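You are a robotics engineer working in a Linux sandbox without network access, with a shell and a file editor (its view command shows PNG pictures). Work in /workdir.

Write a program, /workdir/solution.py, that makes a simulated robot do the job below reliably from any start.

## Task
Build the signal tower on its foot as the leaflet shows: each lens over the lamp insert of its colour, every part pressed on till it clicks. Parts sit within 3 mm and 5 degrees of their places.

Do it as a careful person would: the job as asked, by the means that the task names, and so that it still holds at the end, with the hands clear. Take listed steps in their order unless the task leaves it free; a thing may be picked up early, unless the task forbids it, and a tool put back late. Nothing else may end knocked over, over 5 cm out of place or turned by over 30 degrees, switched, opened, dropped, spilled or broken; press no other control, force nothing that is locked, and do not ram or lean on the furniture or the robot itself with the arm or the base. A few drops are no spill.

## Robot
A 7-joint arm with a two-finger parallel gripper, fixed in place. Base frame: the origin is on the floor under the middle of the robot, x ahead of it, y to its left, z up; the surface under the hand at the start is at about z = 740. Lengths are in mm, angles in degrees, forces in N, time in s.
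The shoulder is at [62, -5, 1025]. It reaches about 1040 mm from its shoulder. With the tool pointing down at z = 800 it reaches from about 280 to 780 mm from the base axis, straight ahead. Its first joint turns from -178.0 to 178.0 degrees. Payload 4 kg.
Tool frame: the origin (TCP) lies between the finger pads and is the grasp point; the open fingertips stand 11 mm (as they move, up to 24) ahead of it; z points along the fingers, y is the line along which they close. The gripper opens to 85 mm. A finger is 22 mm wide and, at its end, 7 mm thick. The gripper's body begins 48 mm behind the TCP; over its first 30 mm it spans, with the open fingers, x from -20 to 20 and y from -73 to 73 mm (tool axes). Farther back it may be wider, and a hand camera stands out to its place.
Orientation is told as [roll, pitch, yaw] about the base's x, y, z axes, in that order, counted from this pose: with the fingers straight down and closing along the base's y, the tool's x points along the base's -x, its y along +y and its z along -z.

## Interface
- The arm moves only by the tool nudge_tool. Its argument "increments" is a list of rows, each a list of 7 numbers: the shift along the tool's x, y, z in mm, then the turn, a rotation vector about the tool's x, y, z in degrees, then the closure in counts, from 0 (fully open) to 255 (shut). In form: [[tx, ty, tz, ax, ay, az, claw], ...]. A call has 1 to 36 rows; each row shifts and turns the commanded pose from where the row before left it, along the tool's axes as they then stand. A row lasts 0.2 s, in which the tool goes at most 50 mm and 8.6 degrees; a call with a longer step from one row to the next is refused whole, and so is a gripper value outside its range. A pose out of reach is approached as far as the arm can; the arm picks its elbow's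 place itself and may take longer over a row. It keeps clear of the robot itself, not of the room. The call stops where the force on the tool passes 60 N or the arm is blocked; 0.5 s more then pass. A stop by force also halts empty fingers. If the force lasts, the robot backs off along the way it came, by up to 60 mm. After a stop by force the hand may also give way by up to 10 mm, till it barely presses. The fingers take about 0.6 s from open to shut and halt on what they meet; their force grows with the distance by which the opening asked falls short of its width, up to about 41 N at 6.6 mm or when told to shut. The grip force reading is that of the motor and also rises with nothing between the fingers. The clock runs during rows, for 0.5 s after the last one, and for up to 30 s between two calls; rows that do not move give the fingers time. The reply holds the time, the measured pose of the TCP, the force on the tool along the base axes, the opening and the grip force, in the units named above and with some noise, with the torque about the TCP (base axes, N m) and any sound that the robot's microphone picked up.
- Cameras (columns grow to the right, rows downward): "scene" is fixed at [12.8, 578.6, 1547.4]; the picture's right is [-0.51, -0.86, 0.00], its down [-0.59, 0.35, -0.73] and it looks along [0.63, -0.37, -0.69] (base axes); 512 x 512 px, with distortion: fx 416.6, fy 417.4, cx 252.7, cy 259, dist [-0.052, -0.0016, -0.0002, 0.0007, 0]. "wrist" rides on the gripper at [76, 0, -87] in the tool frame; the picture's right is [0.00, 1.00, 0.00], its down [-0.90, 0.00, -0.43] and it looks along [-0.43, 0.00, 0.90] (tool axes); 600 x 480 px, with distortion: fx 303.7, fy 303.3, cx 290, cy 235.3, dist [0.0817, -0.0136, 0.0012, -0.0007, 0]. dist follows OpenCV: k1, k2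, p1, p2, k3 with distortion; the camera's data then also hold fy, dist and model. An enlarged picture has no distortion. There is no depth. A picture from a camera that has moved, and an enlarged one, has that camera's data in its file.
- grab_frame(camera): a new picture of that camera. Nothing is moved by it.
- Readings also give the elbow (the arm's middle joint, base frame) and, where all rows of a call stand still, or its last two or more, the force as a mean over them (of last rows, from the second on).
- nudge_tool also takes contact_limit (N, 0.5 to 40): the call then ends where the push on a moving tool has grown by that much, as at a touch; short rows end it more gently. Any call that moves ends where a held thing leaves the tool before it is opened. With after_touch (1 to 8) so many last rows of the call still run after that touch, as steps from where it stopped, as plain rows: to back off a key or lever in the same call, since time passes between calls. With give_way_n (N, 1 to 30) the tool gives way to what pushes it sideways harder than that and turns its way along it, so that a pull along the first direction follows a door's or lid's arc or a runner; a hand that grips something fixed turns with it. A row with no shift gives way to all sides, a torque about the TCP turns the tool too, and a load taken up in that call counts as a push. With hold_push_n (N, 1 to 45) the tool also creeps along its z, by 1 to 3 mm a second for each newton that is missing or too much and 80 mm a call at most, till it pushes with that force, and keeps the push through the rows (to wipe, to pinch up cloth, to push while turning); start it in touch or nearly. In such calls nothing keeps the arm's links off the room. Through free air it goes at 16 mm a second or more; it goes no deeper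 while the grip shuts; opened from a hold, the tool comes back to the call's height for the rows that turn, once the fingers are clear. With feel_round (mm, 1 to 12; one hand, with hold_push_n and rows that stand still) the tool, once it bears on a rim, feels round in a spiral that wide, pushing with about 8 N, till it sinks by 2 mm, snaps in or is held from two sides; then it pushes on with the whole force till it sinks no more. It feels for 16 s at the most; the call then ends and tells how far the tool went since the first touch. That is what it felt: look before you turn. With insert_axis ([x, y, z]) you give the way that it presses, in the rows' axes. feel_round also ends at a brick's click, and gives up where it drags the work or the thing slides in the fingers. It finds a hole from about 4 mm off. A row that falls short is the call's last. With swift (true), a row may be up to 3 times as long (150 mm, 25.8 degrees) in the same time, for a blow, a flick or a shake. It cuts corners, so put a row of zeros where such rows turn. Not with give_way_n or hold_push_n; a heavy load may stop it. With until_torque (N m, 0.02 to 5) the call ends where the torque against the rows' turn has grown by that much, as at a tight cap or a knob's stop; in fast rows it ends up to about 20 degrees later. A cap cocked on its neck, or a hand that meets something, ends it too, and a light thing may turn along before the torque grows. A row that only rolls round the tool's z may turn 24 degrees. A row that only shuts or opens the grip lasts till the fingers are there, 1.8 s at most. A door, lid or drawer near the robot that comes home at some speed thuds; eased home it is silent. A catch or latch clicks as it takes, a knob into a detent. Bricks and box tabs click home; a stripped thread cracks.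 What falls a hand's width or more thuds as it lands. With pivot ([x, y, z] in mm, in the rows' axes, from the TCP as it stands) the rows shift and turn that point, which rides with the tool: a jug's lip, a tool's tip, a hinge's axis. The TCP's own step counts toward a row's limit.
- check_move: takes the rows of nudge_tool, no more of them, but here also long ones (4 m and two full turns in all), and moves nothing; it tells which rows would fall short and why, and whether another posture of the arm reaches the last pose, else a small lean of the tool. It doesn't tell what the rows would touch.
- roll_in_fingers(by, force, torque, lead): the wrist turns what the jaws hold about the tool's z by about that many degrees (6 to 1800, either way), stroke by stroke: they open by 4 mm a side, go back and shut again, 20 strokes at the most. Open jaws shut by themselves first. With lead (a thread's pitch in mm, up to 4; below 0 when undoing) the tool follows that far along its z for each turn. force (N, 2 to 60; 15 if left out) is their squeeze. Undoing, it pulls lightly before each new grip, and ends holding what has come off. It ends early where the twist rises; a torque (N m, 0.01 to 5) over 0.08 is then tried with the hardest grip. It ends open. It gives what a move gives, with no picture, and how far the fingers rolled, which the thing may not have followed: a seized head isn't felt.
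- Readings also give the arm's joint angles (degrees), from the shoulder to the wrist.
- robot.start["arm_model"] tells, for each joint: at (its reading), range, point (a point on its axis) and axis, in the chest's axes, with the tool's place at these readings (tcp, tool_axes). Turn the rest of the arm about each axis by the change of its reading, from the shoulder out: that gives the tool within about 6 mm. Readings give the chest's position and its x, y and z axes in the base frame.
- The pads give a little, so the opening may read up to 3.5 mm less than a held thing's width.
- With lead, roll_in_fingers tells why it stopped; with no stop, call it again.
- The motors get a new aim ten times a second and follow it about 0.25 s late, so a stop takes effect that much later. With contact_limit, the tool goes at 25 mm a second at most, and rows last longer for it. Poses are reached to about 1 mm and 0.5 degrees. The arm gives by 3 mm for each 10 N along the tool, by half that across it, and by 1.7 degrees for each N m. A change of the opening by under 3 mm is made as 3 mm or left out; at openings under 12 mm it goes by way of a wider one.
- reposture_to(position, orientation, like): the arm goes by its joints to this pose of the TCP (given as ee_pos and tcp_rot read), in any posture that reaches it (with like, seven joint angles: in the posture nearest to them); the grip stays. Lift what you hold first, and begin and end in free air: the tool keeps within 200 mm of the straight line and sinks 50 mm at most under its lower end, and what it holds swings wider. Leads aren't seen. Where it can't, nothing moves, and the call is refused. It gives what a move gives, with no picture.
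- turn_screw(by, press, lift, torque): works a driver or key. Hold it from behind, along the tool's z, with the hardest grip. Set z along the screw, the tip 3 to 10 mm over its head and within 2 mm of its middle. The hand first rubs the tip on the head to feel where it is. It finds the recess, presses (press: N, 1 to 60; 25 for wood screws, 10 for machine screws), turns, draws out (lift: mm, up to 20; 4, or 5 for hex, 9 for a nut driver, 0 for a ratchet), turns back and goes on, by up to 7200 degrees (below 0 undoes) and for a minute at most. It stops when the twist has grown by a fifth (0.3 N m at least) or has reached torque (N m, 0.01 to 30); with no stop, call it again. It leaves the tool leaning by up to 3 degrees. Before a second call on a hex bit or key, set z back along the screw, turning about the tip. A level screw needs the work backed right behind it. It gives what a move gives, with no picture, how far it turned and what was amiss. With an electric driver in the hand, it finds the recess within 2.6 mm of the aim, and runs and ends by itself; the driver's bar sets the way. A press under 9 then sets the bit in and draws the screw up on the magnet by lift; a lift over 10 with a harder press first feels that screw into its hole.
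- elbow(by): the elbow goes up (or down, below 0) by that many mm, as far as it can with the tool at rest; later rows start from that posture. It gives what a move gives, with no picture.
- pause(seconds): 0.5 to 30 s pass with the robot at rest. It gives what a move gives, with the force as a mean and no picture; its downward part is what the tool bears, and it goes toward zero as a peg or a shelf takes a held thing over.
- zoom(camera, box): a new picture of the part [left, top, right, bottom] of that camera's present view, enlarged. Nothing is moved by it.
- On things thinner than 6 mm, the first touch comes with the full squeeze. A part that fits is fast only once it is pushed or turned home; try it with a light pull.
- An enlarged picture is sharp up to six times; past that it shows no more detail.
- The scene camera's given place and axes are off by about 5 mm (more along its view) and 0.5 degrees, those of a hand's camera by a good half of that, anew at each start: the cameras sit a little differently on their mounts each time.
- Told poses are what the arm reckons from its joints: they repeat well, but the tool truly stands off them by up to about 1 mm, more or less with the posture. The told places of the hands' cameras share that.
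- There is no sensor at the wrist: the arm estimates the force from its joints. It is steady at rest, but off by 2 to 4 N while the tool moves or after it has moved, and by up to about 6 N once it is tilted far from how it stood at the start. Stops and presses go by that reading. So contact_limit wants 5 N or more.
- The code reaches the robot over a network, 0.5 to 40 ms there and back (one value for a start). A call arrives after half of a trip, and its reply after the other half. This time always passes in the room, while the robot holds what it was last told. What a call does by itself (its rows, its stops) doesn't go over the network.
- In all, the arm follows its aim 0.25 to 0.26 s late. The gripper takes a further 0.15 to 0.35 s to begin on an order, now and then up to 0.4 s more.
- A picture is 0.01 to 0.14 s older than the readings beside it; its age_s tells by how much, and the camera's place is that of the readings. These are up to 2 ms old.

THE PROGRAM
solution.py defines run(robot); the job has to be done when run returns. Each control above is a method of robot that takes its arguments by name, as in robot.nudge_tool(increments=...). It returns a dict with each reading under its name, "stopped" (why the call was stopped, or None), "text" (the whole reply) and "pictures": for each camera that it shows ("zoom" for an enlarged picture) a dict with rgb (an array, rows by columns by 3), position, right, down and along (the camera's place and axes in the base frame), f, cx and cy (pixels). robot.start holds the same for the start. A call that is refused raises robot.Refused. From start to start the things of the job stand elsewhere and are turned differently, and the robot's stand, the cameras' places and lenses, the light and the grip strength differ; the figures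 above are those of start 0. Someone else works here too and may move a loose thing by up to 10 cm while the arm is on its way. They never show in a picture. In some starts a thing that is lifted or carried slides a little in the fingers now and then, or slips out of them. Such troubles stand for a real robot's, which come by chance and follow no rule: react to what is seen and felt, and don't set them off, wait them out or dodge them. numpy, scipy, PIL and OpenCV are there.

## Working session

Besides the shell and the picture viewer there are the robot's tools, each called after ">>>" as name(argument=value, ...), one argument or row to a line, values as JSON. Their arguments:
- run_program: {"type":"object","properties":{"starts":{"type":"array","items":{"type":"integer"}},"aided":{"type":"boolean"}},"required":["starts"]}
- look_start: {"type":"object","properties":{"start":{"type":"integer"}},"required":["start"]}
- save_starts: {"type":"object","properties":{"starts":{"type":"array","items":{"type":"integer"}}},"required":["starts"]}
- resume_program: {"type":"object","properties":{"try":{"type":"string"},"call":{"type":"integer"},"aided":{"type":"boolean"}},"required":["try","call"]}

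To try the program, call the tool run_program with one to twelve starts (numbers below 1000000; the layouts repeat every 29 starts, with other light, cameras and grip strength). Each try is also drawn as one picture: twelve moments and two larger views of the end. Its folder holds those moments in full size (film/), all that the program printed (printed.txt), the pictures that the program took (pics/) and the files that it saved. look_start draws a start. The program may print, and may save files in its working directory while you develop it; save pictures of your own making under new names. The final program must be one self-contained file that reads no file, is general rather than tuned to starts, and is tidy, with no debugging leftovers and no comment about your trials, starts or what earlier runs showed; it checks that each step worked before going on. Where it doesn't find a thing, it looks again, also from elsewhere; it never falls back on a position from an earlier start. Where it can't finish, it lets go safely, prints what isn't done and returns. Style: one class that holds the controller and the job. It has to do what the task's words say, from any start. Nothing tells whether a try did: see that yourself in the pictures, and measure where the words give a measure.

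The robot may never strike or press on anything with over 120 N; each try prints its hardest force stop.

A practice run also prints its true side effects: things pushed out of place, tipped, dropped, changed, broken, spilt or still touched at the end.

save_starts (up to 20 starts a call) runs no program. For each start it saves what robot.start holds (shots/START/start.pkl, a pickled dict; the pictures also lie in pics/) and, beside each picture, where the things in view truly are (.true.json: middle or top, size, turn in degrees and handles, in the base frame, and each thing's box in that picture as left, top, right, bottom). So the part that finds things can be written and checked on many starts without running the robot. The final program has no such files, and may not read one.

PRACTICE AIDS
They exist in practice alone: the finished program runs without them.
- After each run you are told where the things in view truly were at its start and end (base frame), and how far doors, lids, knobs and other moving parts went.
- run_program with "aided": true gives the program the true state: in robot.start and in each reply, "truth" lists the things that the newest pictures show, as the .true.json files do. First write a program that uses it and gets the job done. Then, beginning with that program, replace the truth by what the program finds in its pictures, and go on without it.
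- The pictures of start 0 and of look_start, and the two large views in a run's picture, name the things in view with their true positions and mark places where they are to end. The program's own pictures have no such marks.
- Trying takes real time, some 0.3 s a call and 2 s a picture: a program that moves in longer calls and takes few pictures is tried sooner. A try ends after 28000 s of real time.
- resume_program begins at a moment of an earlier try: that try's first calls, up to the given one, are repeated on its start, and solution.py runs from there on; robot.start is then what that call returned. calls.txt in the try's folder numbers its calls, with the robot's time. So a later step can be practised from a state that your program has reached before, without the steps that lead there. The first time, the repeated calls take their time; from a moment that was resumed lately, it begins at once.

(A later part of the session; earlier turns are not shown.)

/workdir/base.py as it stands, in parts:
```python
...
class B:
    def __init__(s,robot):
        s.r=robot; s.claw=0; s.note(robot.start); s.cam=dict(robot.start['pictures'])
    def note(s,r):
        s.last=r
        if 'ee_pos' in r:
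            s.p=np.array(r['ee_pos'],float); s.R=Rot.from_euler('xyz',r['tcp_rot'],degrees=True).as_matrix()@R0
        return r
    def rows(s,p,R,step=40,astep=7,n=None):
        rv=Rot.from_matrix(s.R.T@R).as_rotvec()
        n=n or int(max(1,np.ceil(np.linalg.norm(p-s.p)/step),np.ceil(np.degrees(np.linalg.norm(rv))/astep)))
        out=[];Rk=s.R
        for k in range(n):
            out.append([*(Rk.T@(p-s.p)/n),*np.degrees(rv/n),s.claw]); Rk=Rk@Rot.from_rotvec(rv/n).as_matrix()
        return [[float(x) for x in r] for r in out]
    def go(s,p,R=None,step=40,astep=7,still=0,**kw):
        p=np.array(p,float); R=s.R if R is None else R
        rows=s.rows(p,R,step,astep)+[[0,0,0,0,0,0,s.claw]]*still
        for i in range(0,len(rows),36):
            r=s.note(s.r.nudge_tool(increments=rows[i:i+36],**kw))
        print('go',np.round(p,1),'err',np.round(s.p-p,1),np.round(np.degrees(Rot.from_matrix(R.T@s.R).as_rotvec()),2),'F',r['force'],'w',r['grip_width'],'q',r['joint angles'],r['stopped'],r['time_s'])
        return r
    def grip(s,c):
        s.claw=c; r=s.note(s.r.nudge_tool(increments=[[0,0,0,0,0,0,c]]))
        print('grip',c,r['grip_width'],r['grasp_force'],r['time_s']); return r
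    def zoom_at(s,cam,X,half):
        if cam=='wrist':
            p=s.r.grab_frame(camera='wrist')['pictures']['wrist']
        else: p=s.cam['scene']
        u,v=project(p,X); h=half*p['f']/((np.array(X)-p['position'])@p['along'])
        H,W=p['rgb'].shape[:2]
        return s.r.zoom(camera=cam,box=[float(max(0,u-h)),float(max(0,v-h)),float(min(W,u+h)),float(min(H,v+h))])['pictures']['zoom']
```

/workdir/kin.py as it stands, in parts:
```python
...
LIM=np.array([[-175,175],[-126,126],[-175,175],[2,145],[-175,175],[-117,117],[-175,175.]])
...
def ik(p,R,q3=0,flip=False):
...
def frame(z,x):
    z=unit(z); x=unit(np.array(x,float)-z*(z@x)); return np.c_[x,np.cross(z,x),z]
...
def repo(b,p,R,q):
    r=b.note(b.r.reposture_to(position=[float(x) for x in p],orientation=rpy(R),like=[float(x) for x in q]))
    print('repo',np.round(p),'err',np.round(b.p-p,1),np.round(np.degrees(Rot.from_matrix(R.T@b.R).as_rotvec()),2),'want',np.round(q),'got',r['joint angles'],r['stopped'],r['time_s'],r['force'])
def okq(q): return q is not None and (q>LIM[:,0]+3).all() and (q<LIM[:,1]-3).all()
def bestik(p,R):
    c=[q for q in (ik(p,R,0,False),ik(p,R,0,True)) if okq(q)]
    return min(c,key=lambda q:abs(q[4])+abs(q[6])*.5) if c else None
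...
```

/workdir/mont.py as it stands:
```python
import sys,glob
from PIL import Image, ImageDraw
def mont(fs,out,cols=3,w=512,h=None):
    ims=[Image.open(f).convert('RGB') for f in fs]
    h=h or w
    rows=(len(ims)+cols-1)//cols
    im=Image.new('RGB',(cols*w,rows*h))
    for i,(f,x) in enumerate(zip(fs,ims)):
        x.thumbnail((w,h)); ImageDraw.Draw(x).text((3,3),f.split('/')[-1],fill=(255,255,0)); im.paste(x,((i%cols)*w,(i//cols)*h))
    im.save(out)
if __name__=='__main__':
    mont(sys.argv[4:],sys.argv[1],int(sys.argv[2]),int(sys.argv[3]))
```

View /workdir/tmp/a.png

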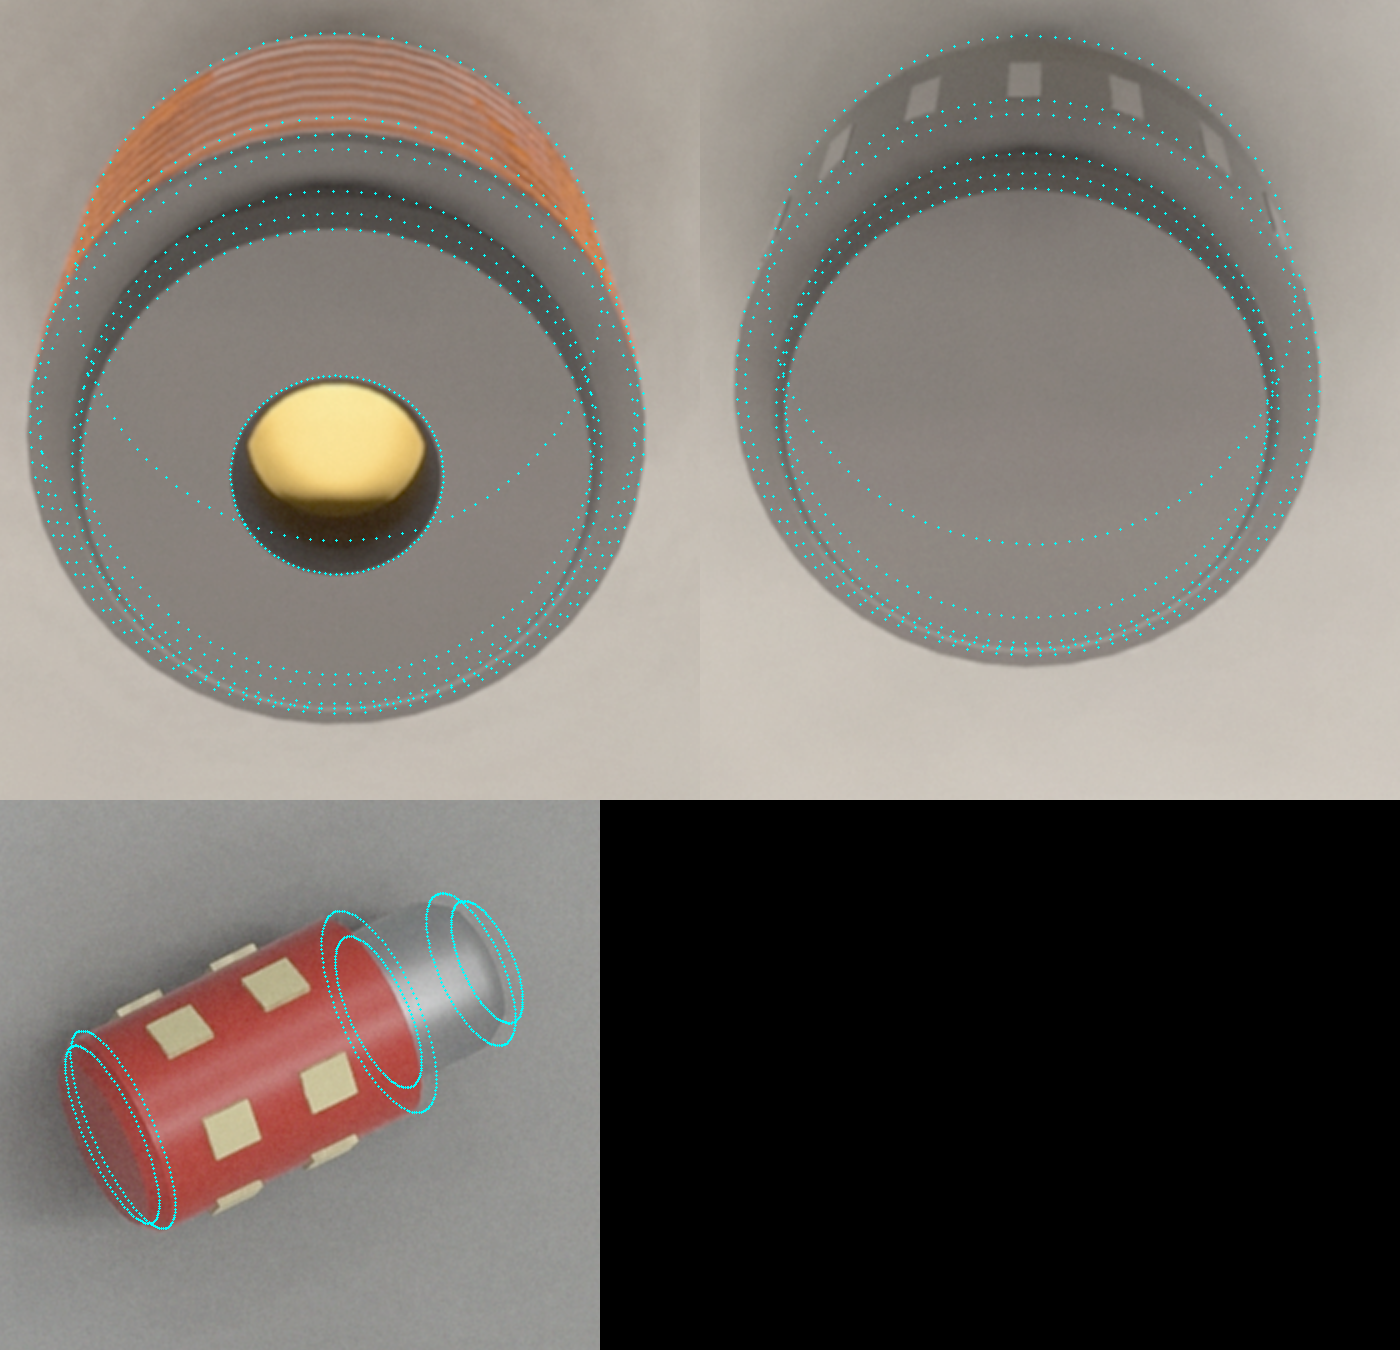

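```bash
cd /workdir; cat > t1.py <<'EOF'
Z=np.array([0,0,1.])
def extra(r): return {k:v for k,v in r.items() if k not in ('text','pictures','ee_pos','tcp_rot','force','moment','grip_width','grasp_force','joint angles','elbow','chest position','chest axes','time_s','truth','stopped',"joints allow a turn about the tool's z of")}
def truth(b,name):
    r=b.r.grab_frame(camera='wrist')
    for t in r['truth']:
        if name in t['name']: print('   truth',t)
def run(robot):
    b=B(robot)
    F=np.array([590,-50,789.])
    c=np.array([518,-123,750.]); a=np.array([np.cos(np.radians(150)),np.sin(np.radians(150)),0])
    R=frame(-a-Z,Z); p=c+a*20; p[2]=740+26.5
    h=p+[0,0,90]; repo(b,h,R,bestik(h,R)); b.grip(140); truth(b,'blue lamp'); b.zoom_at('wrist',c,30)
    b.go(p+[0,0,25],R); truth(b,'blue lamp'); b.zoom_at('wrist',c,30)
    b.go(p,R,contact_limit=8); b.go(p,R); truth(b,'blue lamp'); b.zoom_at('wrist',c,30); b.grip(255); b.zoom_at('wrist',c,30)
    cl=b.R.T@(c-b.p); al=b.R.T@a
    b.go(p+[0,0,120],R); truth(b,'blue lamp'); b.zoom_at('wrist',b.p+b.R@cl,30)
    R=frame([0,1,-1],-Z); print(R@al)
    p=F+Z*7.5-R@cl
    h=p+Z*70; repo(b,h,R,bestik(h,R)); 
    b.go(p+Z*20,R);b.go(p+Z*20,R);truth(b,'blue lamp'); b.zoom_at('wrist',F+Z*10,35); b.zoom_at('scene',F+Z*10,50)
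    for dz in [12,9,7,5,3,1,-1,-3,-5,-7]:
        r=b.note(robot.nudge_tool(increments=b.rows(b.p+Z*(-8 if dz==12 else -2),b.R)+[[0,0,0,0,0,0,255]]*2))
        print(dz,np.round(b.p-p,1),r['force'],r['moment'],r['stopped'],extra(r))
    b.zoom_at('wrist',F+Z*10,35); b.zoom_at('scene',F+Z*10,50); truth(b,'blue lamp')
    b.go(p,R); b.grip(140); b.go(p+Z*70,R); truth(b,'blue lamp');b.zoom_at('scene',F+Z*10,50)
EOF
cat base.py kin.py t1.py > solution.py
```

```text
(no output)
```

>>> run_program(
  starts=[2],
  aided=true,
)

```text
start 2: the program crashed; ended at 0 s after 0 calls; force stops 0; side effects: none; picture: runs/007_start2/film.png
truly, at the start (base frame, mm): blue lamp insert middle [518.0, -123.0, 750.0], turned -31.0 degrees; blue tower lens middle [585.0, 275.0, 765.0], turned -80.0 degrees; green lamp insert middle [561.0, 178.0, 750.0], turned 45.0 degrees; green tower lens middle [726.0, -47.0, 765.0], turned -137.0 degrees; orange lamp insert middle [638.0, -358.0, 750.0], turned -107.0 degrees; orange tower lens middle [488.0, 50.0, 765.0], turned 87.0 degrees; red lamp insert middle [504.0, -367.0, 750.0], turned -63.0 degrees; red tower lens middle [605.0, 104.0, 765.0], turned 88.0 degrees; black tower buzzer middle [428.0, -290.0, 758.0], turned -100.0 degrees; grey tower cap middle [484.0, -54.0, 749.0], turned 74.0 degrees; insert holder middle [560.0, -290.0, 748.0], turned -90.0 degrees
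truly, at the end (base frame, mm): blue lamp insert middle [518.0, -123.0, 750.0], turned -31.0 degrees; blue tower lens middle [585.0, 275.0, 765.0], turned -80.0 degrees; green lamp insert middle [561.0, 178.0, 750.0], turned 45.0 degrees; green tower lens middle [726.0, -47.0, 765.0], turned -137.0 degrees; orange lamp insert middle [638.0, -358.0, 750.0], turned -107.0 degrees; orange tower lens middle [488.0, 50.0, 765.0], turned 87.0 degrees; red lamp insert middle [504.0, -367.0, 750.0], turned -63.0 degrees; red tower lens middle [605.0, 104.0, 765.0], turned 88.0 degrees; black tower buzzer middle [428.0, -290.0, 758.0], turned -100.0 degrees; grey tower cap middle [484.0, -54.0, 749.0], turned 74.0 degrees; insert holder middle [560.0, -290.0, 748.0], turned -90.0 degrees
Traceback (most recent call last):
  File "solution.py", line 114, in run
    h=p+[0,0,90]; repo(b,h,R,bestik(h,R)); b.grip(140); truth(b,'blue lamp'); b.zoom_at('wrist',c,30)
                  ~~~~^^^^^^^^^^^^^^^^^^^
  File "solution.py", line 89, in repo
    r=b.note(b.r.reposture_to(position=[float(x) for x in p],orientation=rpy(R),like=[float(x) for x in q]))
                                                                                                        ^
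TypeError: 'NoneType' object is not iterable
```

```bash
cd /workdir; cat >> kin.py <<'EOF'
def bestik(p,R):
    c=[]
    for q3 in range(-75,76,5):
        for f in (False,True):
            with np.errstate(all='ignore'): q=ik(p,R,q3,f)
            if okq(q): c.append(q)
    return min(c,key=lambda q:abs(q[2])+.2*abs(q[4])+abs(q[6])*.2+3*max(0,25-abs(q[5]))+2*np.maximum(0,np.abs(q)-LIM[:,1]+20).sum()) if c else None
EOF
cat base.py kin.py t1.py > solution.py
```

```text
(no output)
```

>>> run_program(
  starts=[2],
  aided=true,
)

```text
start 2: the program crashed; ended at 0 s after 0 calls; force stops 0; side effects: none; picture: runs/008_start2/film.png
truly, at the start (base frame, mm): blue lamp insert middle [518.0, -123.0, 750.0], turned -31.0 degrees; blue tower lens middle [585.0, 275.0, 765.0], turned -80.0 degrees; green lamp insert middle [561.0, 178.0, 750.0], turned 45.0 degrees; green tower lens middle [726.0, -47.0, 765.0], turned -137.0 degrees; orange lamp insert middle [638.0, -358.0, 750.0], turned -107.0 degrees; orange tower lens middle [488.0, 50.0, 765.0], turned 87.0 degrees; red lamp insert middle [504.0, -367.0, 750.0], turned -63.0 degrees; red tower lens middle [605.0, 104.0, 765.0], turned 88.0 degrees; black tower buzzer middle [428.0, -290.0, 758.0], turned -100.0 degrees; grey tower cap middle [484.0, -54.0, 749.0], turned 74.0 degrees; insert holder middle [560.0, -290.0, 748.0], turned -90.0 degrees
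truly, at the end (base frame, mm): blue lamp insert middle [518.0, -123.0, 750.0], turned -31.0 degrees; blue tower lens middle [585.0, 275.0, 765.0], turned -80.0 degrees; green lamp insert middle [561.0, 178.0, 750.0], turned 45.0 degrees; green tower lens middle [726.0, -47.0, 765.0], turned -137.0 degrees; orange lamp insert middle [638.0, -358.0, 750.0], turned -107.0 degrees; orange tower lens middle [488.0, 50.0, 765.0], turned 87.0 degrees; red lamp insert middle [504.0, -367.0, 750.0], turned -63.0 degrees; red tower lens middle [605.0, 104.0, 765.0], turned 88.0 degrees; black tower buzzer middle [428.0, -290.0, 758.0], turned -100.0 degrees; grey tower cap middle [484.0, -54.0, 749.0], turned 74.0 degrees; insert holder middle [560.0, -290.0, 748.0], turned -90.0 degrees
Traceback (most recent call last):
  File "solution.py", line 121, in run
    h=p+[0,0,90]; repo(b,h,R,bestik(h,R)); b.grip(140); truth(b,'blue lamp'); b.zoom_at('wrist',c,30)
                  ~~~~^^^^^^^^^^^^^^^^^^^
  File "solution.py", line 89, in repo
    r=b.note(b.r.reposture_to(position=[float(x) for x in p],orientation=rpy(R),like=[float(x) for x in q]))
                                                                                                        ^
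TypeError: 'NoneType' object is not iterable
```

```bash
cd /workdir; python3 - <<'EOF'
s=open('t1.py').read()
s=s.replace("R=frame(-a-Z,Z); p=c+a*20; p[2]=740+26.5","sn,cs=np.sin(np.radians(38)),np.cos(np.radians(38)); R=frame(-a*sn-Z*cs,Z); p=c+a*(24*sn+11*cs-5); p[2]=740+1.7+24*cs+11*sn")
s=s.replace("R=frame([0,1,-1],-Z)","R=frame([0,cs,-sn],-Z)")
open('t1.py','w').write(s)
exec(open('base.py').read());exec(open('kin.py').read())
Z=np.array([0,0,1.])
c=np.array([518,-123,750.]); a=np.array([np.cos(np.radians(150)),np.sin(np.radians(150)),0])
sn,cs=np.sin(np.radians(38)),np.cos(np.radians(38)); R=frame(-a*sn-Z*cs,Z); p=c+a*(24*sn+11*cs-5); p[2]=740+1.7+24*cs+11*sn
print(bestik(p,R),bestik(p+Z*90,R))
R=frame([0,cs,-sn],-Z); print(bestik(np.array([590,-60,815.]),R),bestik(np.array([590,-60,885.]),R))
EOF
cat base.py kin.py t1.py > solution.py
```

```text
[ -3.82172896  44.4874848    0.         138.65796242 -24.53901451
 -40.8427883   -2.12127393] [ -3.82172896  26.31525227   0.         136.8449023  -42.10588932
 -23.89626399  18.39117743]
[-29.82892839  63.26866824   0.          68.32971198 -43.48987884
  83.36049926 -40.77741908] [-29.82892839  56.91625776   0.          67.82164664 -43.14858428
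  88.35461694 -45.4949771 ]
```

>>> run_program(
  starts=[2],
  aided=true,
)

```text
start 2: the program ran to its end; ended at 40 s after 47 calls; force stops 0; side effects: none; picture: runs/009_start2/film.png
truly, at the start (base frame, mm): blue lamp insert middle [518.0, -123.0, 750.0], turned -31.0 degrees; blue tower lens middle [585.0, 275.0, 765.0], turned -80.0 degrees; green lamp insert middle [561.0, 178.0, 750.0], turned 45.0 degrees; green tower lens middle [726.0, -47.0, 765.0], turned -137.0 degrees; orange lamp insert middle [638.0, -358.0, 750.0], turned -107.0 degrees; orange tower lens middle [488.0, 50.0, 765.0], turned 87.0 degrees; red lamp insert middle [504.0, -367.0, 750.0], turned -63.0 degrees; red tower lens middle [605.0, 104.0, 765.0], turned 88.0 degrees; black tower buzzer middle [428.0, -290.0, 758.0], turned -100.0 degrees; grey tower cap middle [484.0, -54.0, 749.0], turned 74.0 degrees; insert holder middle [560.0, -290.0, 748.0], turned -90.0 degrees
truly, at the end (base frame, mm): blue lamp insert middle [590.0, -50.0, 801.0], turned -108.0 degrees; blue tower lens middle [585.0, 275.0, 765.0], turned -80.0 degrees; green lamp insert middle [561.0, 178.0, 750.0], turned 45.0 degrees; green tower lens middle [726.0, -47.0, 765.0], turned -137.0 degrees; orange lamp insert middle [638.0, -358.0, 750.0], turned -107.0 degrees; orange tower lens middle [488.0, 50.0, 765.0], turned 87.0 degrees; red lamp insert middle [504.0, -367.0, 750.0], turned -63.0 degrees; red tower lens middle [605.0, 104.0, 765.0], turned 88.0 degrees; black tower buzzer middle [428.0, -290.0, 758.0], turned -100.0 degrees; grey tower cap middle [484.0, -54.0, 749.0], turned 74.0 degrees; insert holder middle [560.0, -290.0, 748.0], turned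 -90.0 degrees; signal tower leaflet middle [929.0, 69.0, 873.0], turned -83.0 degrees
10.5, 135.3, -48.3, -15.8, 25.1] None 16.0
   truth {'name': 'blue lamp insert', 'centre': [519.0, -123.0, 870.0], 'size': [20.0, 20.0, 35.0], 'yaw': -120.0, 'tilt': 90, 'foot_top_z': [860.0, 880.0]}
[-3.49065142e-03 -4.91180773e-17  9.99993908e-01]
repo [590. -68. 885.] err [0.4 0.1 0.5] [-0.09 -0.   -0.31] want [-30.  57.   0.  67. -43.  89. -46.] got [-30.1, 57.4, 1.0, 66.6, -43.3, 89.7, -44.9] None 23.6 [0.9, 1.3, -0.1]
go [589.8 -67.8 834.9] err [-0.3 -0.  -0.7] [ 0.07 -0.    0.37] F [-1.3, -0.8, 0.0] w 19.6 q [-30.2, 61.8, 1.0, 67.5, -43.6, 85.8, -41.9] None 24.5
go [589.8 -67.8 834.9] err [-0.8  0.4  0.1] [ 0.3  0.1 -0. ] F [0.0, 0.0, 0.5] w 19.6 q [-30.2, 61.5, 0.9, 68.1, -43.7, 85.4, -41.3] None 25.2
   truth {'name': 'blue lamp insert', 'centre': [589.0, -50.0, 817.0], 'size': [20.0, 20.0, 35.0], 'yaw': -108.0, 'tilt': 1, 'foot_top_z': [799.0, 834.0]}
12 [-0.5  0.1 12.6] [-1.8, 0.3, 0.5] [-0.86, -0.22, -0.21] None {'mean force': [-1.5, 0.57, 0.24]}
9 [-0.3 -0.  10.6] [-0.3, 1.3, 2.0] [-1.11, -0.15, -0.16] None {'mean force': [-0.34, 1.34, 1.84]}
7 [-0.1 -0.1  8.5] [0.3, 0.7, 1.7] [-1.03, -0.1, -0.11] None {'mean force': [0.44, 0.84, 1.72]}
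5 [-0.1 -0.2  6.2] [1.0, 0.8, 1.7] [-1.04, -0.02, 0.01] None {'mean force': [0.72, 1.02, 1.72]}
3 [ 0.2 -0.3  5.4] [0.7, 1.2, 5.6] [-1.17, 0.12, 0.11] None {'mean force': [0.67, 1.3, 5.21]}
1 [ 0.5 -0.3  5.2] [0.2, 1.3, 8.2] [-1.13, 0.12, 0.11] None {'mean force': [0.04, 1.19, 8.24]}
-1 [ 0.5 -0.3  5.1] [0.9, 0.9, 11.5] [-1.09, 0.12, 0.13] None {'mean force': [0.74, 1.03, 11.37]}
-3 [ 0.5 -0.3  5. ] [0.0, 0.8, 14.6] [-1.03, 0.14, 0.13] None {'mean force': [0.0, 0.79, 14.58]}
-5 [ 0.2 -0.1  4.1] [-3.0, 0.2, 16.1] [-0.89, 0.11, 0.13] None {'mean force': [-1.67, 0.43, 16.51], 'heard': 'snap'}
-7 [ 0.2 -0.1  4. ] [-4.0, -0.1, 19.8] [-0.87, 0.17, 0.15] None {'mean force': [-4.15, -0.02, 19.5]}
   truth {'name': 'blue lamp insert', 'centre': [590.0, -50.0, 801.0], 'size': [20.0, 20.0, 35.0], 'yaw': -108.0, 'tilt': 1, 'foot_top_z': [783.0, 818.0]}
go [589.8 -67.8 814.9] err [ 0.2 -0.   4. ] [ 0.06 -0.5  -0.18] F [-3.7, -0.2, 26.0] w 19.6 q [-30.4, 63.6, 0.7, 67.1, -43.8, 85.1, -40.5] None 37.1
grip 140 38.4 0.0 38.7
go [589.8 -67.8 884.9] err [ -0.4  -0.1 -13.8] [-0.15  0.9   0.44] F [-1.1, -0.2, -0.4] w 38.4 q [-29.8, 58.0, 1.2, 67.4, -43.0, 88.1, -44.7] None 39.6
   truth {'name': 'blue lamp insert', 'centre': [590.0, -50.0, 801.0], 'size': [20.0, 20.0, 35.0], 'yaw': -108.0, 'tilt': 0, 'foot_top_z': [783.0, 818.0]}
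```

```bash
cd /workdir; python3 - <<'EOF'
s=open('base.py').read()
s=s.replace("s.r=robot; s.claw=0; s.note(robot.start); s.cam=dict(robot.start['pictures'])","s.r=robot; s.claw=0; s.note(robot.start if 'ee_pos' in robot.start else robot.pause(seconds=.5)); s.cam=dict(robot.grab_frame(camera='scene')['pictures']); s.cp,s.cR=s.p,s.R")
s=s.replace("rv=Rot.from_matrix(s.R.T@R).as_rotvec()","rv=Rot.from_matrix(s.cR.T@R).as_rotvec()").replace("np.linalg.norm(p-s.p)/step","np.linalg.norm(p-s.cp)/step").replace("out=[];Rk=s.R","out=[];Rk=s.cR").replace("Rk.T@(p-s.p)/n","Rk.T@(p-s.cp)/n")
s=s.replace("R=s.R if R is None else R","R=s.cR if R is None else R")
s=s.replace("        print('go',","        s.cp,s.cR=(s.p,s.R) if r['stopped'] else (p,R)\n        print('go',").replace("'q',r['joint angles'],","r.get('heard',''),")
open('base.py','w').write(s)
s=open('kin.py').read()
s=s.replace("    print('repo',","    b.cp,b.cR=p,R\n    print('repo',")
open('kin.py','w').write(s)
EOF
cat > t1.py <<'EOF'
Z=np.array([0,0,1.])
def truth(b,name):
    r=b.r.grab_frame(camera='wrist')
    for t in r['truth']:
        if name in t['name']: print('   truth',t['name'],t['centre'],t['tilt'],t['foot_top_z']); return np.array(t['centre'])
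def run(robot):
    b=B(robot)
    F=np.array([590,-50,793.])
    D=frame(-Z,[1,0,0])
    for name,c,H,off in [('blue tower',[585,275,765],50,[0,0,0]),('green tower',[726,-47,765],50,[2,0,0]),('red tower',[605,104,765],50,[0,-3.5,0]),('buzzer',[428,-290,758.5],37,[1.5,1.5,0]),('cap',[484,-54,749.5],19,[1,1,0])]:
        c=np.array(c,float); R=D if name!='cap' else frame(-Z,[0,1,0])
        h=np.array([c[0],c[1],max(920,F[2]+60)]); repo(b,h,R,bestik(h,R)); b.grip(0)
        b.go([c[0],c[1],740+H+25],R); c[:2]=truth(b,name)[:2]; b.zoom_at('wrist',c,45)
        gz={50:32,37:28,19:23}[H]
        b.go([c[0],c[1],740+gz],R,contact_limit=10); b.grip(255)
        b.go([c[0],c[1],F[2]+gz+50],R); b.zoom_at('wrist',b.p,45)
        p=F+Z*(gz-7)+off
        b.go(p+Z*57,R); b.zoom_at('wrist',F,45); b.go(p+Z*12,R); b.zoom_at('scene',F+Z*10,60)
        for dz in range(10,-14,-2):
            r=b.go(p+Z*dz,R,still=2)
            if r.get('heard'): break
        b.go(p+Z*(dz-2),R,still=2)
        b.go(b.p,R); b.grip(0); b.go(p+Z*60,R); t=truth(b,name); b.zoom_at('scene',F+Z*10,60); b.zoom_at('wrist',F+Z*(H-7),45)
        F=F+Z*(H-7)
EOF
cat base.py kin.py t1.py > solution.py; tail -5 runs/009_start2/calls.txt
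```

```text
43 37.1 s nudge_tool
44 38.7 s nudge_tool
45 39.6 s nudge_tool
46 39.6 s grab_frame
47 39.6 s zoom
```

>>> resume_program(
  try="009_start2",
  call=45,
  aided=true,
)

```text
start 2: the program ran to its end; ended at 186 s after 173 calls; force stops 0; side effects: none; picture: runs/010_start2/film.png
truly, at the start (base frame, mm): blue lamp insert middle [518.0, -123.0, 750.0], turned -31.0 degrees; blue tower lens middle [585.0, 275.0, 765.0], turned -80.0 degrees; green lamp insert middle [561.0, 178.0, 750.0], turned 45.0 degrees; green tower lens middle [726.0, -47.0, 765.0], turned -137.0 degrees; orange lamp insert middle [638.0, -358.0, 750.0], turned -107.0 degrees; orange tower lens middle [488.0, 50.0, 765.0], turned 87.0 degrees; red lamp insert middle [504.0, -367.0, 750.0], turned -63.0 degrees; red tower lens middle [605.0, 104.0, 765.0], turned 88.0 degrees; black tower buzzer middle [428.0, -290.0, 758.0], turned -100.0 degrees; grey tower cap middle [484.0, -54.0, 749.0], turned 74.0 degrees; insert holder middle [560.0, -290.0, 748.0], turned -90.0 degrees
truly, at the end (base frame, mm): blue tower lens middle [590.0, -50.0, 811.0], turned -76.0 degrees; green lamp insert middle [561.0, 178.0, 750.0], turned 45.0 degrees; green tower lens middle [590.0, -50.0, 854.0], turned -137.0 degrees; orange lamp insert middle [638.0, -358.0, 750.0], turned -107.0 degrees; orange tower lens middle [488.0, 50.0, 765.0], turned 87.0 degrees; red lamp insert middle [504.0, -367.0, 750.0], turned -63.0 degrees; red tower lens middle [590.0, -50.0, 897.0], turned 85.0 degrees; black tower buzzer middle [591.0, -49.0, 935.0], turned -99.0 degrees; grey tower cap middle [591.0, -49.0, 956.0], turned 74.0 degrees; insert holder middle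 [560.0, -290.0, 748.0], turned -90.0 degrees; signal tower leaflet middle [929.0, 69.0, 873.0], turned -83.0 degrees
51.2
go [591.5 -48.5 939. ] err [-0.8 -0.9  5.6] [-0.3 -0.   0. ] F [-3.9, -0.8, 9.3] w 53.2  None 152.3
go [591.5 -48.5 937. ] err [ 0.  -0.2  7.6] [-0.3  0.2  0. ] F [-2.8, 0.1, 10.9] w 53.2 pop None 153.4
go [591.5 -48.5 935. ] err [ 0.3 -0.3  9.5] [-0.2  0.4  0. ] F [-3.0, -0.3, 13.8] w 53.2  None 154.6
go [591.8 -48.8 944.5] err [-0.5  0.4  0.5] [-0.1  0.  -0.1] F [-1.0, 0.1, 1.9] w 53.2  None 155.3
grip 0 84.8 0.1 156.6
go [ 591.5  -48.5 1003. ] err [-0.4  0.1  0.5] [-0.1  0.1 -0.1] F [0.3, 1.8, 0.2] w 84.8  None 157.5
   truth black tower buzzer [590.0, -50.0, 935.0] 0 [917.0, 954.0]
repo [ 484.  -54. 1012.] err [-0.1  0.5 -0.5] [-0.1 -0.1 -0.1] want [-7. 18.  0. 91.  0. 71. 97.] got [-8.4, 18.1, -1.5, 91.2, 0.6, 70.6, 96.9] None 163.0 [-1.0, 1.2, 1.4]
grip 0 84.8 0.1 163.7
go [484. -54. 784.] err [-0.3  0.1 -0.3] [ 0.1 -0.1 -0.1] F [-0.2, 0.8, 0.9] w 84.8  None 165.4
   truth grey tower cap [484.0, -54.0, 749.0] 0 [740.0, 759.0]
go [484. -54. 763.] err [ 0.  -0.2 -0.1] [-0.  -0.1 -0.1] F [1.5, 1.4, 0.3] w 84.8  None 166.8
grip 255 53.6 33.6 168.6
go [ 484.  -54. 1025.] err [-1.  0.  0.] [-0.1 -0.1 -0.1] F [-0.1, 1.1, -0.5] w 53.6  None 170.7
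go [ 591.  -49. 1025.] err [ 0.4  0.5 -0.3] [-0.  -0.1 -0.1] F [1.3, 1.2, 0.7] w 53.6  None 171.8
go [591. -49. 980.] err [0.1 0.3 0.3] [-0.1 -0.1 -0.1] F [0.1, 1.3, -0.1] w 53.6  None 172.8
go [591. -49. 978.] err [-0.1  0.3 -0.2] [-0.1 -0.1 -0.1] F [0.6, 2.0, 0.8] w 53.6  None 173.9
go [591. -49. 976.] err [-0.3  0.2  0. ] [-0.1 -0.1 -0.1] F [0.1, 1.3, 1.3] w 53.6  None 175.0
go [591. -49. 974.] err [ 0.   0.2 -0.1] [-0.1 -0.1 -0.1] F [-0.2, 2.2, 1.2] w 53.6  None 176.1
go [591. -49. 972.] err [ 0.   0.3 -0.2] [-0.1 -0.1 -0.1] F [-1.3, 2.2, 2.0] w 53.6  None 177.2
go [591. -49. 970.] err [-0.2  0.2  0.8] [-0.1 -0.1 -0.1] F [-0.8, 2.6, 4.0] w 53.6  None 178.4
go [591. -49. 968.] err [0.  0.2 2.7] [-0.2 -0.1 -0.1] F [-1.3, 2.8, 7.2] w 53.6  None 179.5
go [591. -49. 966.] err [0.2 0.1 4.6] [-0.3 -0.1 -0.1] F [-2.4, 2.8, 10.2] w 53.6  None 180.6
go [591. -49. 964.] err [0.3 0.  5.6] [-0.2 -0.1 -0.1] F [-1.7, 2.5, 10.5] w 53.6 snap None 181.7
go [591. -49. 962.] err [ 0.4 -0.1  7.5] [-0.2 -0.1 -0.1] F [-2.4, 2.7, 14.0] w 53.6  None 182.8
go [591.4 -49.1 969.5] err [-0.4  0.   0.2] [-0.1 -0.1 -0.1] F [0.2, 2.7, 2.0] w 53.6  None 183.5
grip 0 84.8 0.1 184.6
go [ 591.  -49. 1028.] err [-0.1 -0.2  0. ] [-0.1 -0.1 -0.1] F [0.7, 3.6, 2.1] w 84.8  None 185.7
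   truth grey tower cap [591.0, -49.0, 956.0] 0 [947.0, 966.0]
```

```bash
cd /workdir; grep -v '^repo\|^grip 0' runs/010_start2/printed.txt | cut -c1-125 | head -90; python3 mont.py tmp/a.png 6 300 runs/009_start2/pics/*zoom.png
```

```text
go [585. 275. 815.] err [-0.1 -0.4  0.7] [ 0.   0.1 -0.2] F [-0.8, 2.5, 0.1] w 85.2  None 45.3
   truth blue tower lens [633.0, 297.0, 765.0] 0 [740.0, 790.0]
go [633. 297. 772.] err [-0.3 -0.1 -0.6] [ 0.   0.  -0.2] F [0.9, 0.2, 0.9] w 85.2  None 48.5
grip 255 52.4 32.7 50.4
go [633. 297. 875.] err [-0.1 -0.3  0.3] [ 0.   0.  -0.2] F [0.2, 1.2, -0.1] w 52.4  None 51.5
go [590. -50. 875.] err [-0.6  0.3  0. ] [ 0.2  0.1 -0.2] F [-2.0, 0.9, -1.0] w 52.4  None 53.8
go [590. -50. 830.] err [-0.7 -0.8  0.2] [ 0.   0.  -0.1] F [1.7, 1.2, 0.6] w 52.4  None 54.8
go [590. -50. 828.] err [-0.1 -0.8  0.1] [ 0.   0.  -0.1] F [0.8, -0.3, 0.1] w 52.4  None 55.9
go [590. -50. 826.] err [-0.8 -0.6 -0.1] [ 0.   0.  -0.1] F [0.6, -0.6, -0.5] w 52.4  None 57.0
go [590. -50. 824.] err [-0.8 -0.8 -0.4] [ 0.   0.  -0.1] F [2.7, -1.0, -0.4] w 52.4  None 58.1
go [590. -50. 822.] err [-0.8 -0.6 -0.3] [ 0.   0.  -0.1] F [1.3, -0.8, 1.5] w 52.4  None 59.2
go [590. -50. 820.] err [-0.8 -0.6  1.6] [ 0.   0.1 -0.2] F [0.1, -0.8, 4.9] w 52.4  None 60.4
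go [590. -50. 818.] err [-0.8 -0.5  3.6] [ 0.   0.1 -0.2] F [-0.7, -0.9, 6.7] w 52.4  None 61.5
go [590. -50. 816.] err [-0.8 -0.5  5.5] [ 0.   0.1 -0.2] F [-1.8, -0.8, 10.3] w 52.4  None 62.6
go [590. -50. 814.] err [-0.8 -0.5  7.5] [ 0.   0.1 -0.2] F [-3.1, -0.9, 13.6] w 52.4  None 63.7
go [590. -50. 812.] err [-0.8 -0.5  9.4] [ 0.   0.1 -0.2] F [-4.3, -0.5, 16.9] w 52.4  None 64.8
go [590. -50. 810.] err [-0.8 -0.5 11.4] [ 0.   0.1 -0.2] F [-5.2, -0.4, 20.5] w 52.4  None 65.9
go [590. -50. 808.] err [-1.1 -0.5 12.4] [ 0.   0.2 -0.1] F [-6.6, 0.5, 21.0] w 52.4 snap None 67.0
go [590. -50. 806.] err [-1.  -0.5 14.4] [ 0.   0.2 -0.1] F [-9.5, 0.5, 25.3] w 52.4  None 68.1
go [589.  -50.5 820.4] err [0. 0. 0.] [ 0.   0.2 -0.2] F [0.8, 0.9, 0.5] w 52.4  None 68.8
go [590. -50. 878.] err [0.1 0.1 0.1] [ 0.   0.2 -0.1] F [0.7, 1.1, -1.3] w 85.2  None 70.8
   truth blue tower lens [590.0, -50.0, 811.0] 0 [786.0, 836.0]
go [726. -47. 815.] err [-0.6  0.1 -0.5] [ 0.   0.1 -0.2] F [1.3, 0.1, 0.6] w 85.2  None 75.6
   truth green tower lens [726.0, -47.0, 765.0] 0 [740.0, 790.0]
go [726. -47. 772.] err [ 0.3  0.  -0.4] [ 0.   0.1 -0.1] F [1.0, 1.3, 1.3] w 85.2  None 77.9
grip 255 52.4 33.6 79.7
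go [726. -47. 918.] err [-0.6  0.1 -0.7] [ 0.   0.1 -0.1] F [-0.8, 3.0, 0.2] w 52.4  None 81.1
go [592. -50. 918.] err [-1.2 -0.4  0.5] [ 0.   0.2 -0.1] F [1.1, 2.2, 1.4] w 52.4  None 82.5
go [592. -50. 873.] err [-0.5 -0.6  0. ] [ 0.   0.1 -0.1] F [0.0, 1.6, 0.7] w 52.4  None 83.5
go [592. -50. 871.] err [ 0.4 -0.1 -0.1] [ 0.   0.1 -0.1] F [-0.3, 1.7, 0.8] w 52.4  None 84.6
go [592. -50. 869.] err [ 0.1 -0.2 -0.1] [ 0.   0.1 -0.1] F [-0.4, 1.6, 1.1] w 52.4  None 85.7
go [592. -50. 867.] err [ 0.4 -0.1 -0.4] [ 0.   0.1 -0.1] F [0.7, 1.1, 1.2] w 52.4  None 86.8
go [592. -50. 865.] err [-0.2  0.   0.5] [ 0.   0.  -0.1] F [-1.2, 1.6, 2.5] w 52.4  None 87.9
go [592. -50. 863.] err [-1.2 -0.3 -0.1] [-0.  -0.1 -0.1] F [-2.2, 1.5, 0.7] w 52.4  None 89.0
go [592. -50. 861.] err [-1.1 -0.4  1.7] [ 0.   0.  -0.1] F [-3.6, 2.0, 4.8] w 52.4  None 90.2
go [592. -50. 859.] err [-1.1 -0.4  3.6] [ 0.   0.  -0.1] F [-4.2, 2.1, 6.4] w 52.4  None 91.3
go [592. -50. 857.] err [-1.  -0.4  5.6] [ 0.   0.  -0.1] F [-5.6, 2.2, 9.8] w 52.4  None 92.4
go [592. -50. 855.] err [-1.  -0.4  7.5] [ 0.   0.1 -0.1] F [-6.3, 2.3, 13.2] w 52.4  None 93.5
go [592. -50. 853.] err [-0.9 -0.4  9.5] [ 0.   0.1 -0.1] F [-7.5, 2.3, 16.2] w 52.4  None 94.6
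go [592. -50. 851.] err [-0.8 -0.4 11.4] [ 0.   0.1 -0.1] F [-8.5, 2.5, 19.4] w 52.4  None 95.7
go [592. -50. 849.] err [-1.8 -0.4 12.5] [ 0.   0.2 -0.1] F [-10.6, 2.3, 22.6] w 52.4 snap None 96.8
go [592. -50. 847.] err [-1.7 -0.4 14.5] [ 0.   0.1 -0. ] F [-12.1, 2.5, 25.9] w 52.4  None 97.9
go [590.3 -50.4 861.5] err [-0.1  0.   0. ] [-0.1  0.2  0. ] F [-0.6, 1.7, 1.9] w 52.4  None 98.6
go [592. -50. 921.] err [ 0.1 -0.6 -0.1] [ 0.   0.2 -0. ] F [0.3, 2.2, 1.7] w 85.2  None 100.9
   truth green tower lens [590.0, -50.0, 854.0] 0 [829.0, 879.0]
go [605. 104. 815.] err [ 0.2  0.1 -0.2] [-0.1  0.2  0. ] F [0.8, 2.4, 0.4] w 85.2  None 104.6
   truth red tower lens [605.0, 104.0, 765.0] 0 [740.0, 790.0]
go [605. 104. 772.] err [-0.1  0.1 -0.7] [-0.1  0.1  0. ] F [1.1, 2.2, 0.3] w 85.2  None 106.9
grip 255 54.0 32.7 108.7
go [605. 104. 961.] err [-0.6 -0.3 -0.2] [ 0.  0. -0.] F [0.1, 0.6, -1.9] w 54.0  None 110.2
go [590.  -53.5 961. ] err [-0.6 -0.6 -0.1] [ 0.1  0.1 -0. ] F [0.3, 2.3, -0.1] w 54.0  None 111.6
go [590.  -53.5 916. ] err [-0.2 -0.2  0.4] [ 0.   0.1 -0. ] F [0.3, 0.6, 1.4] w 54.0  None 112.5
go [590.  -53.5 914. ] err [-0.5 -0.3 -0.2] [ 0.   0.1 -0. ] F [0.3, 2.1, 0.8] w 54.0  None 113.7
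go [590.  -53.5 912. ] err [-0.5 -0.1 -0.1] [ 0.   0.1 -0. ] F [0.4, 2.2, 1.5] w 54.0  None 114.8
go [590.  -53.5 910. ] err [-0.2 -0.1  1.6] [ 0.1  0.1 -0. ] F [-0.1, 2.3, 4.2] w 54.0  None 115.9
go [590.  -53.5 908. ] err [-0.1 -0.1  3.5] [ 0.2  0.1 -0. ] F [-1.0, 2.5, 6.6] w 54.0  None 117.0
go [590.  -53.5 906. ] err [ 0.  -0.2  5.4] [ 0.3  0.1 -0.1] F [-2.1, 2.4, 9.5] w 54.0  None 118.1
go [590.  -53.5 904. ] err [ 0.1 -0.4  7. ] [ 0.4  0.2 -0.1] F [-2.9, 2.2, 12.3] w 54.0  None 119.2
go [590.  -53.5 902. ] err [ 0.6 -0.4  8.5] [ 0.5  0.3 -0.1] F [-3.0, 2.1, 15.1] w 54.0  None 120.3
go [590.  -53.5 900. ] err [ 1.1 -0.4 10.3] [ 0.6  0.4 -0.1] F [-2.7, 1.8, 17.0] w 54.0  None 121.5
go [590.  -53.5 898. ] err [ 1.9 -0.3 11.2] [ 0.6  0.6 -0.1] F [-2.4, 1.7, 18.4] w 54.0  None 122.6
go [590.  -53.5 896. ] err [ 2.5  0.  12.5] [ 0.7  0.7 -0.1] F [-1.2, 1.5, 19.8] w 54.0  None 123.7
go [590.  -53.5 894. ] err [0.6 2.8 7.9] [ 0.2  0.3 -0.2] F [-1.5, 5.5, 14.0] w 54.0  None 124.8
go [590.  -53.5 892. ] err [0.6 2.8 9.8] [ 0.2  0.4 -0.2] F [-2.7, 5.6, 16.9] w 54.0  None 125.9
go [590.  -53.5 890. ] err [ 0.7  2.8 11.6] [ 0.1  0.6 -0.2] F [-3.6, 5.8, 19.7] w 53.6  None 127.0
go [590.7 -50.7 901.6] err [-0.1  0.1  0.2] [ 0.   0.1 -0. ] F [0.6, 1.6, 1.6] w 53.6  None 127.7
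go [590.  -53.5 964. ] err [-0.6 -0.6  0.5] [ 0.   0.2 -0. ] F [-0.1, 1.7, -0.5] w 85.2  None 130.1
   truth red tower lens [590.0, -50.0, 897.0] 0 [872.0, 922.0]
go [ 428. -290.  802.] err [ 0.1 -0.3  0.5] [ 0.  0. -0.] F [0.6, 1.2, 1.2] w 85.2  None 134.7
   truth black tower buzzer [428.0, -290.0, 758.0] 0 [740.0, 777.0]
go [ 428. -290.  768.] err [-0.3 -0.1  0. ] [ 0.   0.1 -0. ] F [-0.6, 1.1, 2.0] w 85.2  None 136.6
grip 255 53.2 33.4 138.5
go [ 428. -290. 1000.] err [-0.3  0.6  0.8] [ 0.   0.1 -0. ] F [1.0, 1.8, -1.2] w 53.2  None 140.3
go [ 591.5  -48.5 1000. ] err [-0.5  0.1  0.2] [-0.1  0.1  0. ] F [1.3, 1.2, -1.0] w 53.2  None 142.5
go [591.5 -48.5 955. ] err [-0.3 -0.5  0. ] [ 0.   0.1 -0. ] F [-0.1, 2.6, 0.5] w 53.2  None 143.4
go [591.5 -48.5 953. ] err [-0.6 -0.1 -0.1] [ 0.   0.1 -0. ] F [0.8, 2.2, 0.9] w 53.2  None 144.6
go [591.5 -48.5 951. ] err [-0.3 -0.3  0.2] [ 0.   0.1 -0. ] F [0.8, 2.3, 1.3] w 53.2  None 145.7
go [591.5 -48.5 949. ] err [-0.3 -0.1 -0.3] [ 0.   0.1 -0. ] F [0.7, 1.4, 2.8] w 53.2  None 146.8
go [591.5 -48.5 947. ] err [-0.5 -0.2  1. ] [-0.1  0.1  0. ] F [1.2, 1.2, 3.8] w 53.2  None 147.9
go [591.5 -48.5 945. ] err [-0.9 -0.5  0.1] [-0.1  0.  -0. ] F [1.0, 0.1, 1.3] w 53.2  None 149.0
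go [591.5 -48.5 943. ] err [-1.  -0.3  1.9] [-0.2  0.1  0. ] F [0.5, -0.7, 4.1] w 53.2  None 150.1
go [591.5 -48.5 941. ] err [-0.8 -0.5  3.7] [-0.2 -0.   0. ] F [-1.2, -0.8, 5.9] w 53.2  None 151.2
go [591.5 -48.5 939. ] err [-0.8 -0.9  5.6] [-0.3 -0.   0. ] F [-3.9, -0.8, 9.3] w 53.2  None 152.3
go [591.5 -48.5 937. ] err [ 0.  -0.2  7.6] [-0.3  0.2  0. ] F [-2.8, 0.1, 10.9] w 53.2 pop None 153.4
go [591.5 -48.5 935. ] err [ 0.3 -0.3  9.5] [-0.2  0.4  0. ] F [-3.0, -0.3, 13.8] w 53.2  None 154.6
go [591.8 -48.8 944.5] err [-0.5  0.4  0.5] [-0.1  0.  -0.1] F [-1.0, 0.1, 1.9] w 53.2  None 155.3
go [ 591.5  -48.5 1003. ] err [-0.4  0.1  0.5] [-0.1  0.1 -0.1] F [0.3, 1.8, 0.2] w 84.8  None 157.5
   truth black tower buzzer [590.0, -50.0, 935.0] 0 [917.0, 954.0]
go [484. -54. 784.] err [-0.3  0.1 -0.3] [ 0.1 -0.1 -0.1] F [-0.2, 0.8, 0.9] w 84.8  None 165.4
   truth grey tower cap [484.0, -54.0, 749.0] 0 [740.0, 759.0]
```

View /workdir/tmp/a.png

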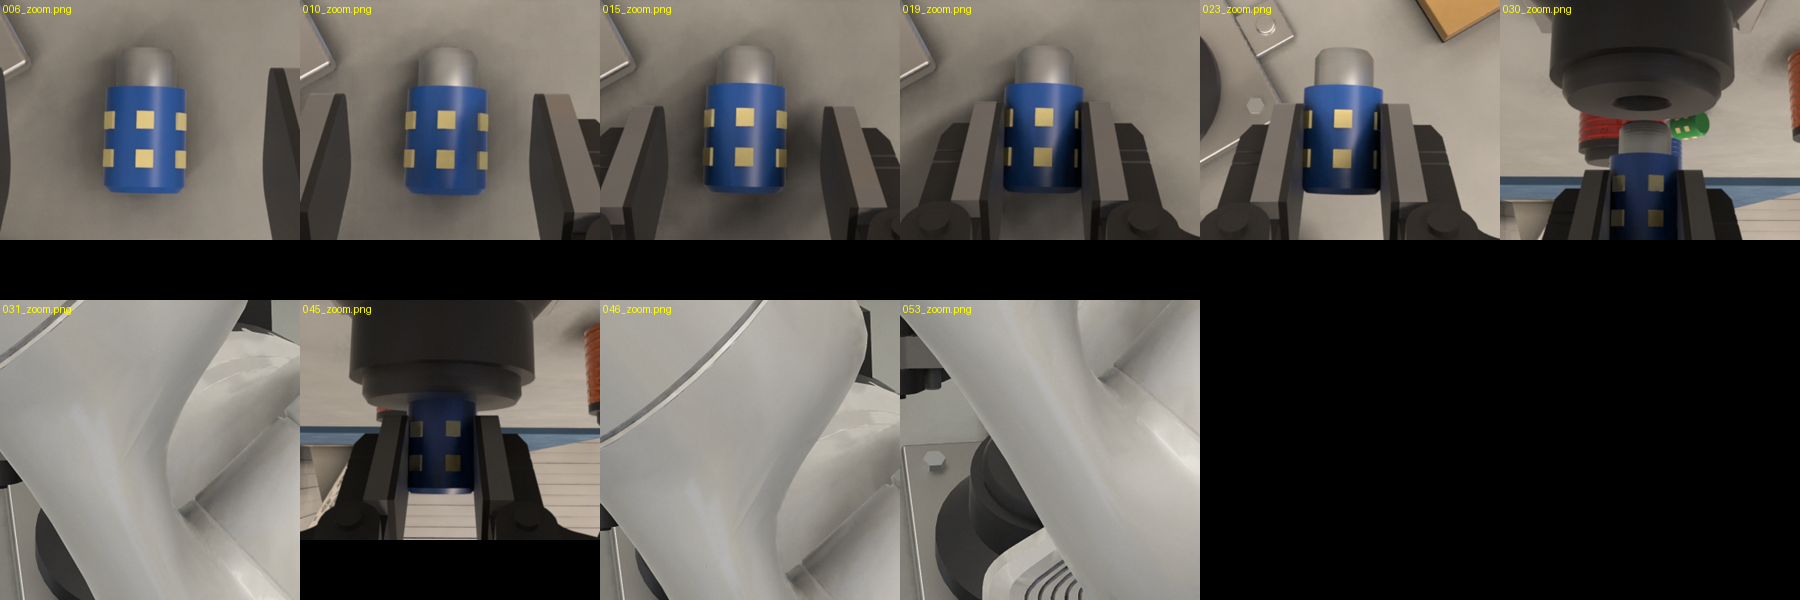

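```bash
cd /workdir; ls runs/010_start2/pics/*zoom.png | wc -l; python3 mont.py tmp/a.png 6 300 $(ls runs/010_start2/pics/*zoom.png | tail -30)
```

```text
30
```

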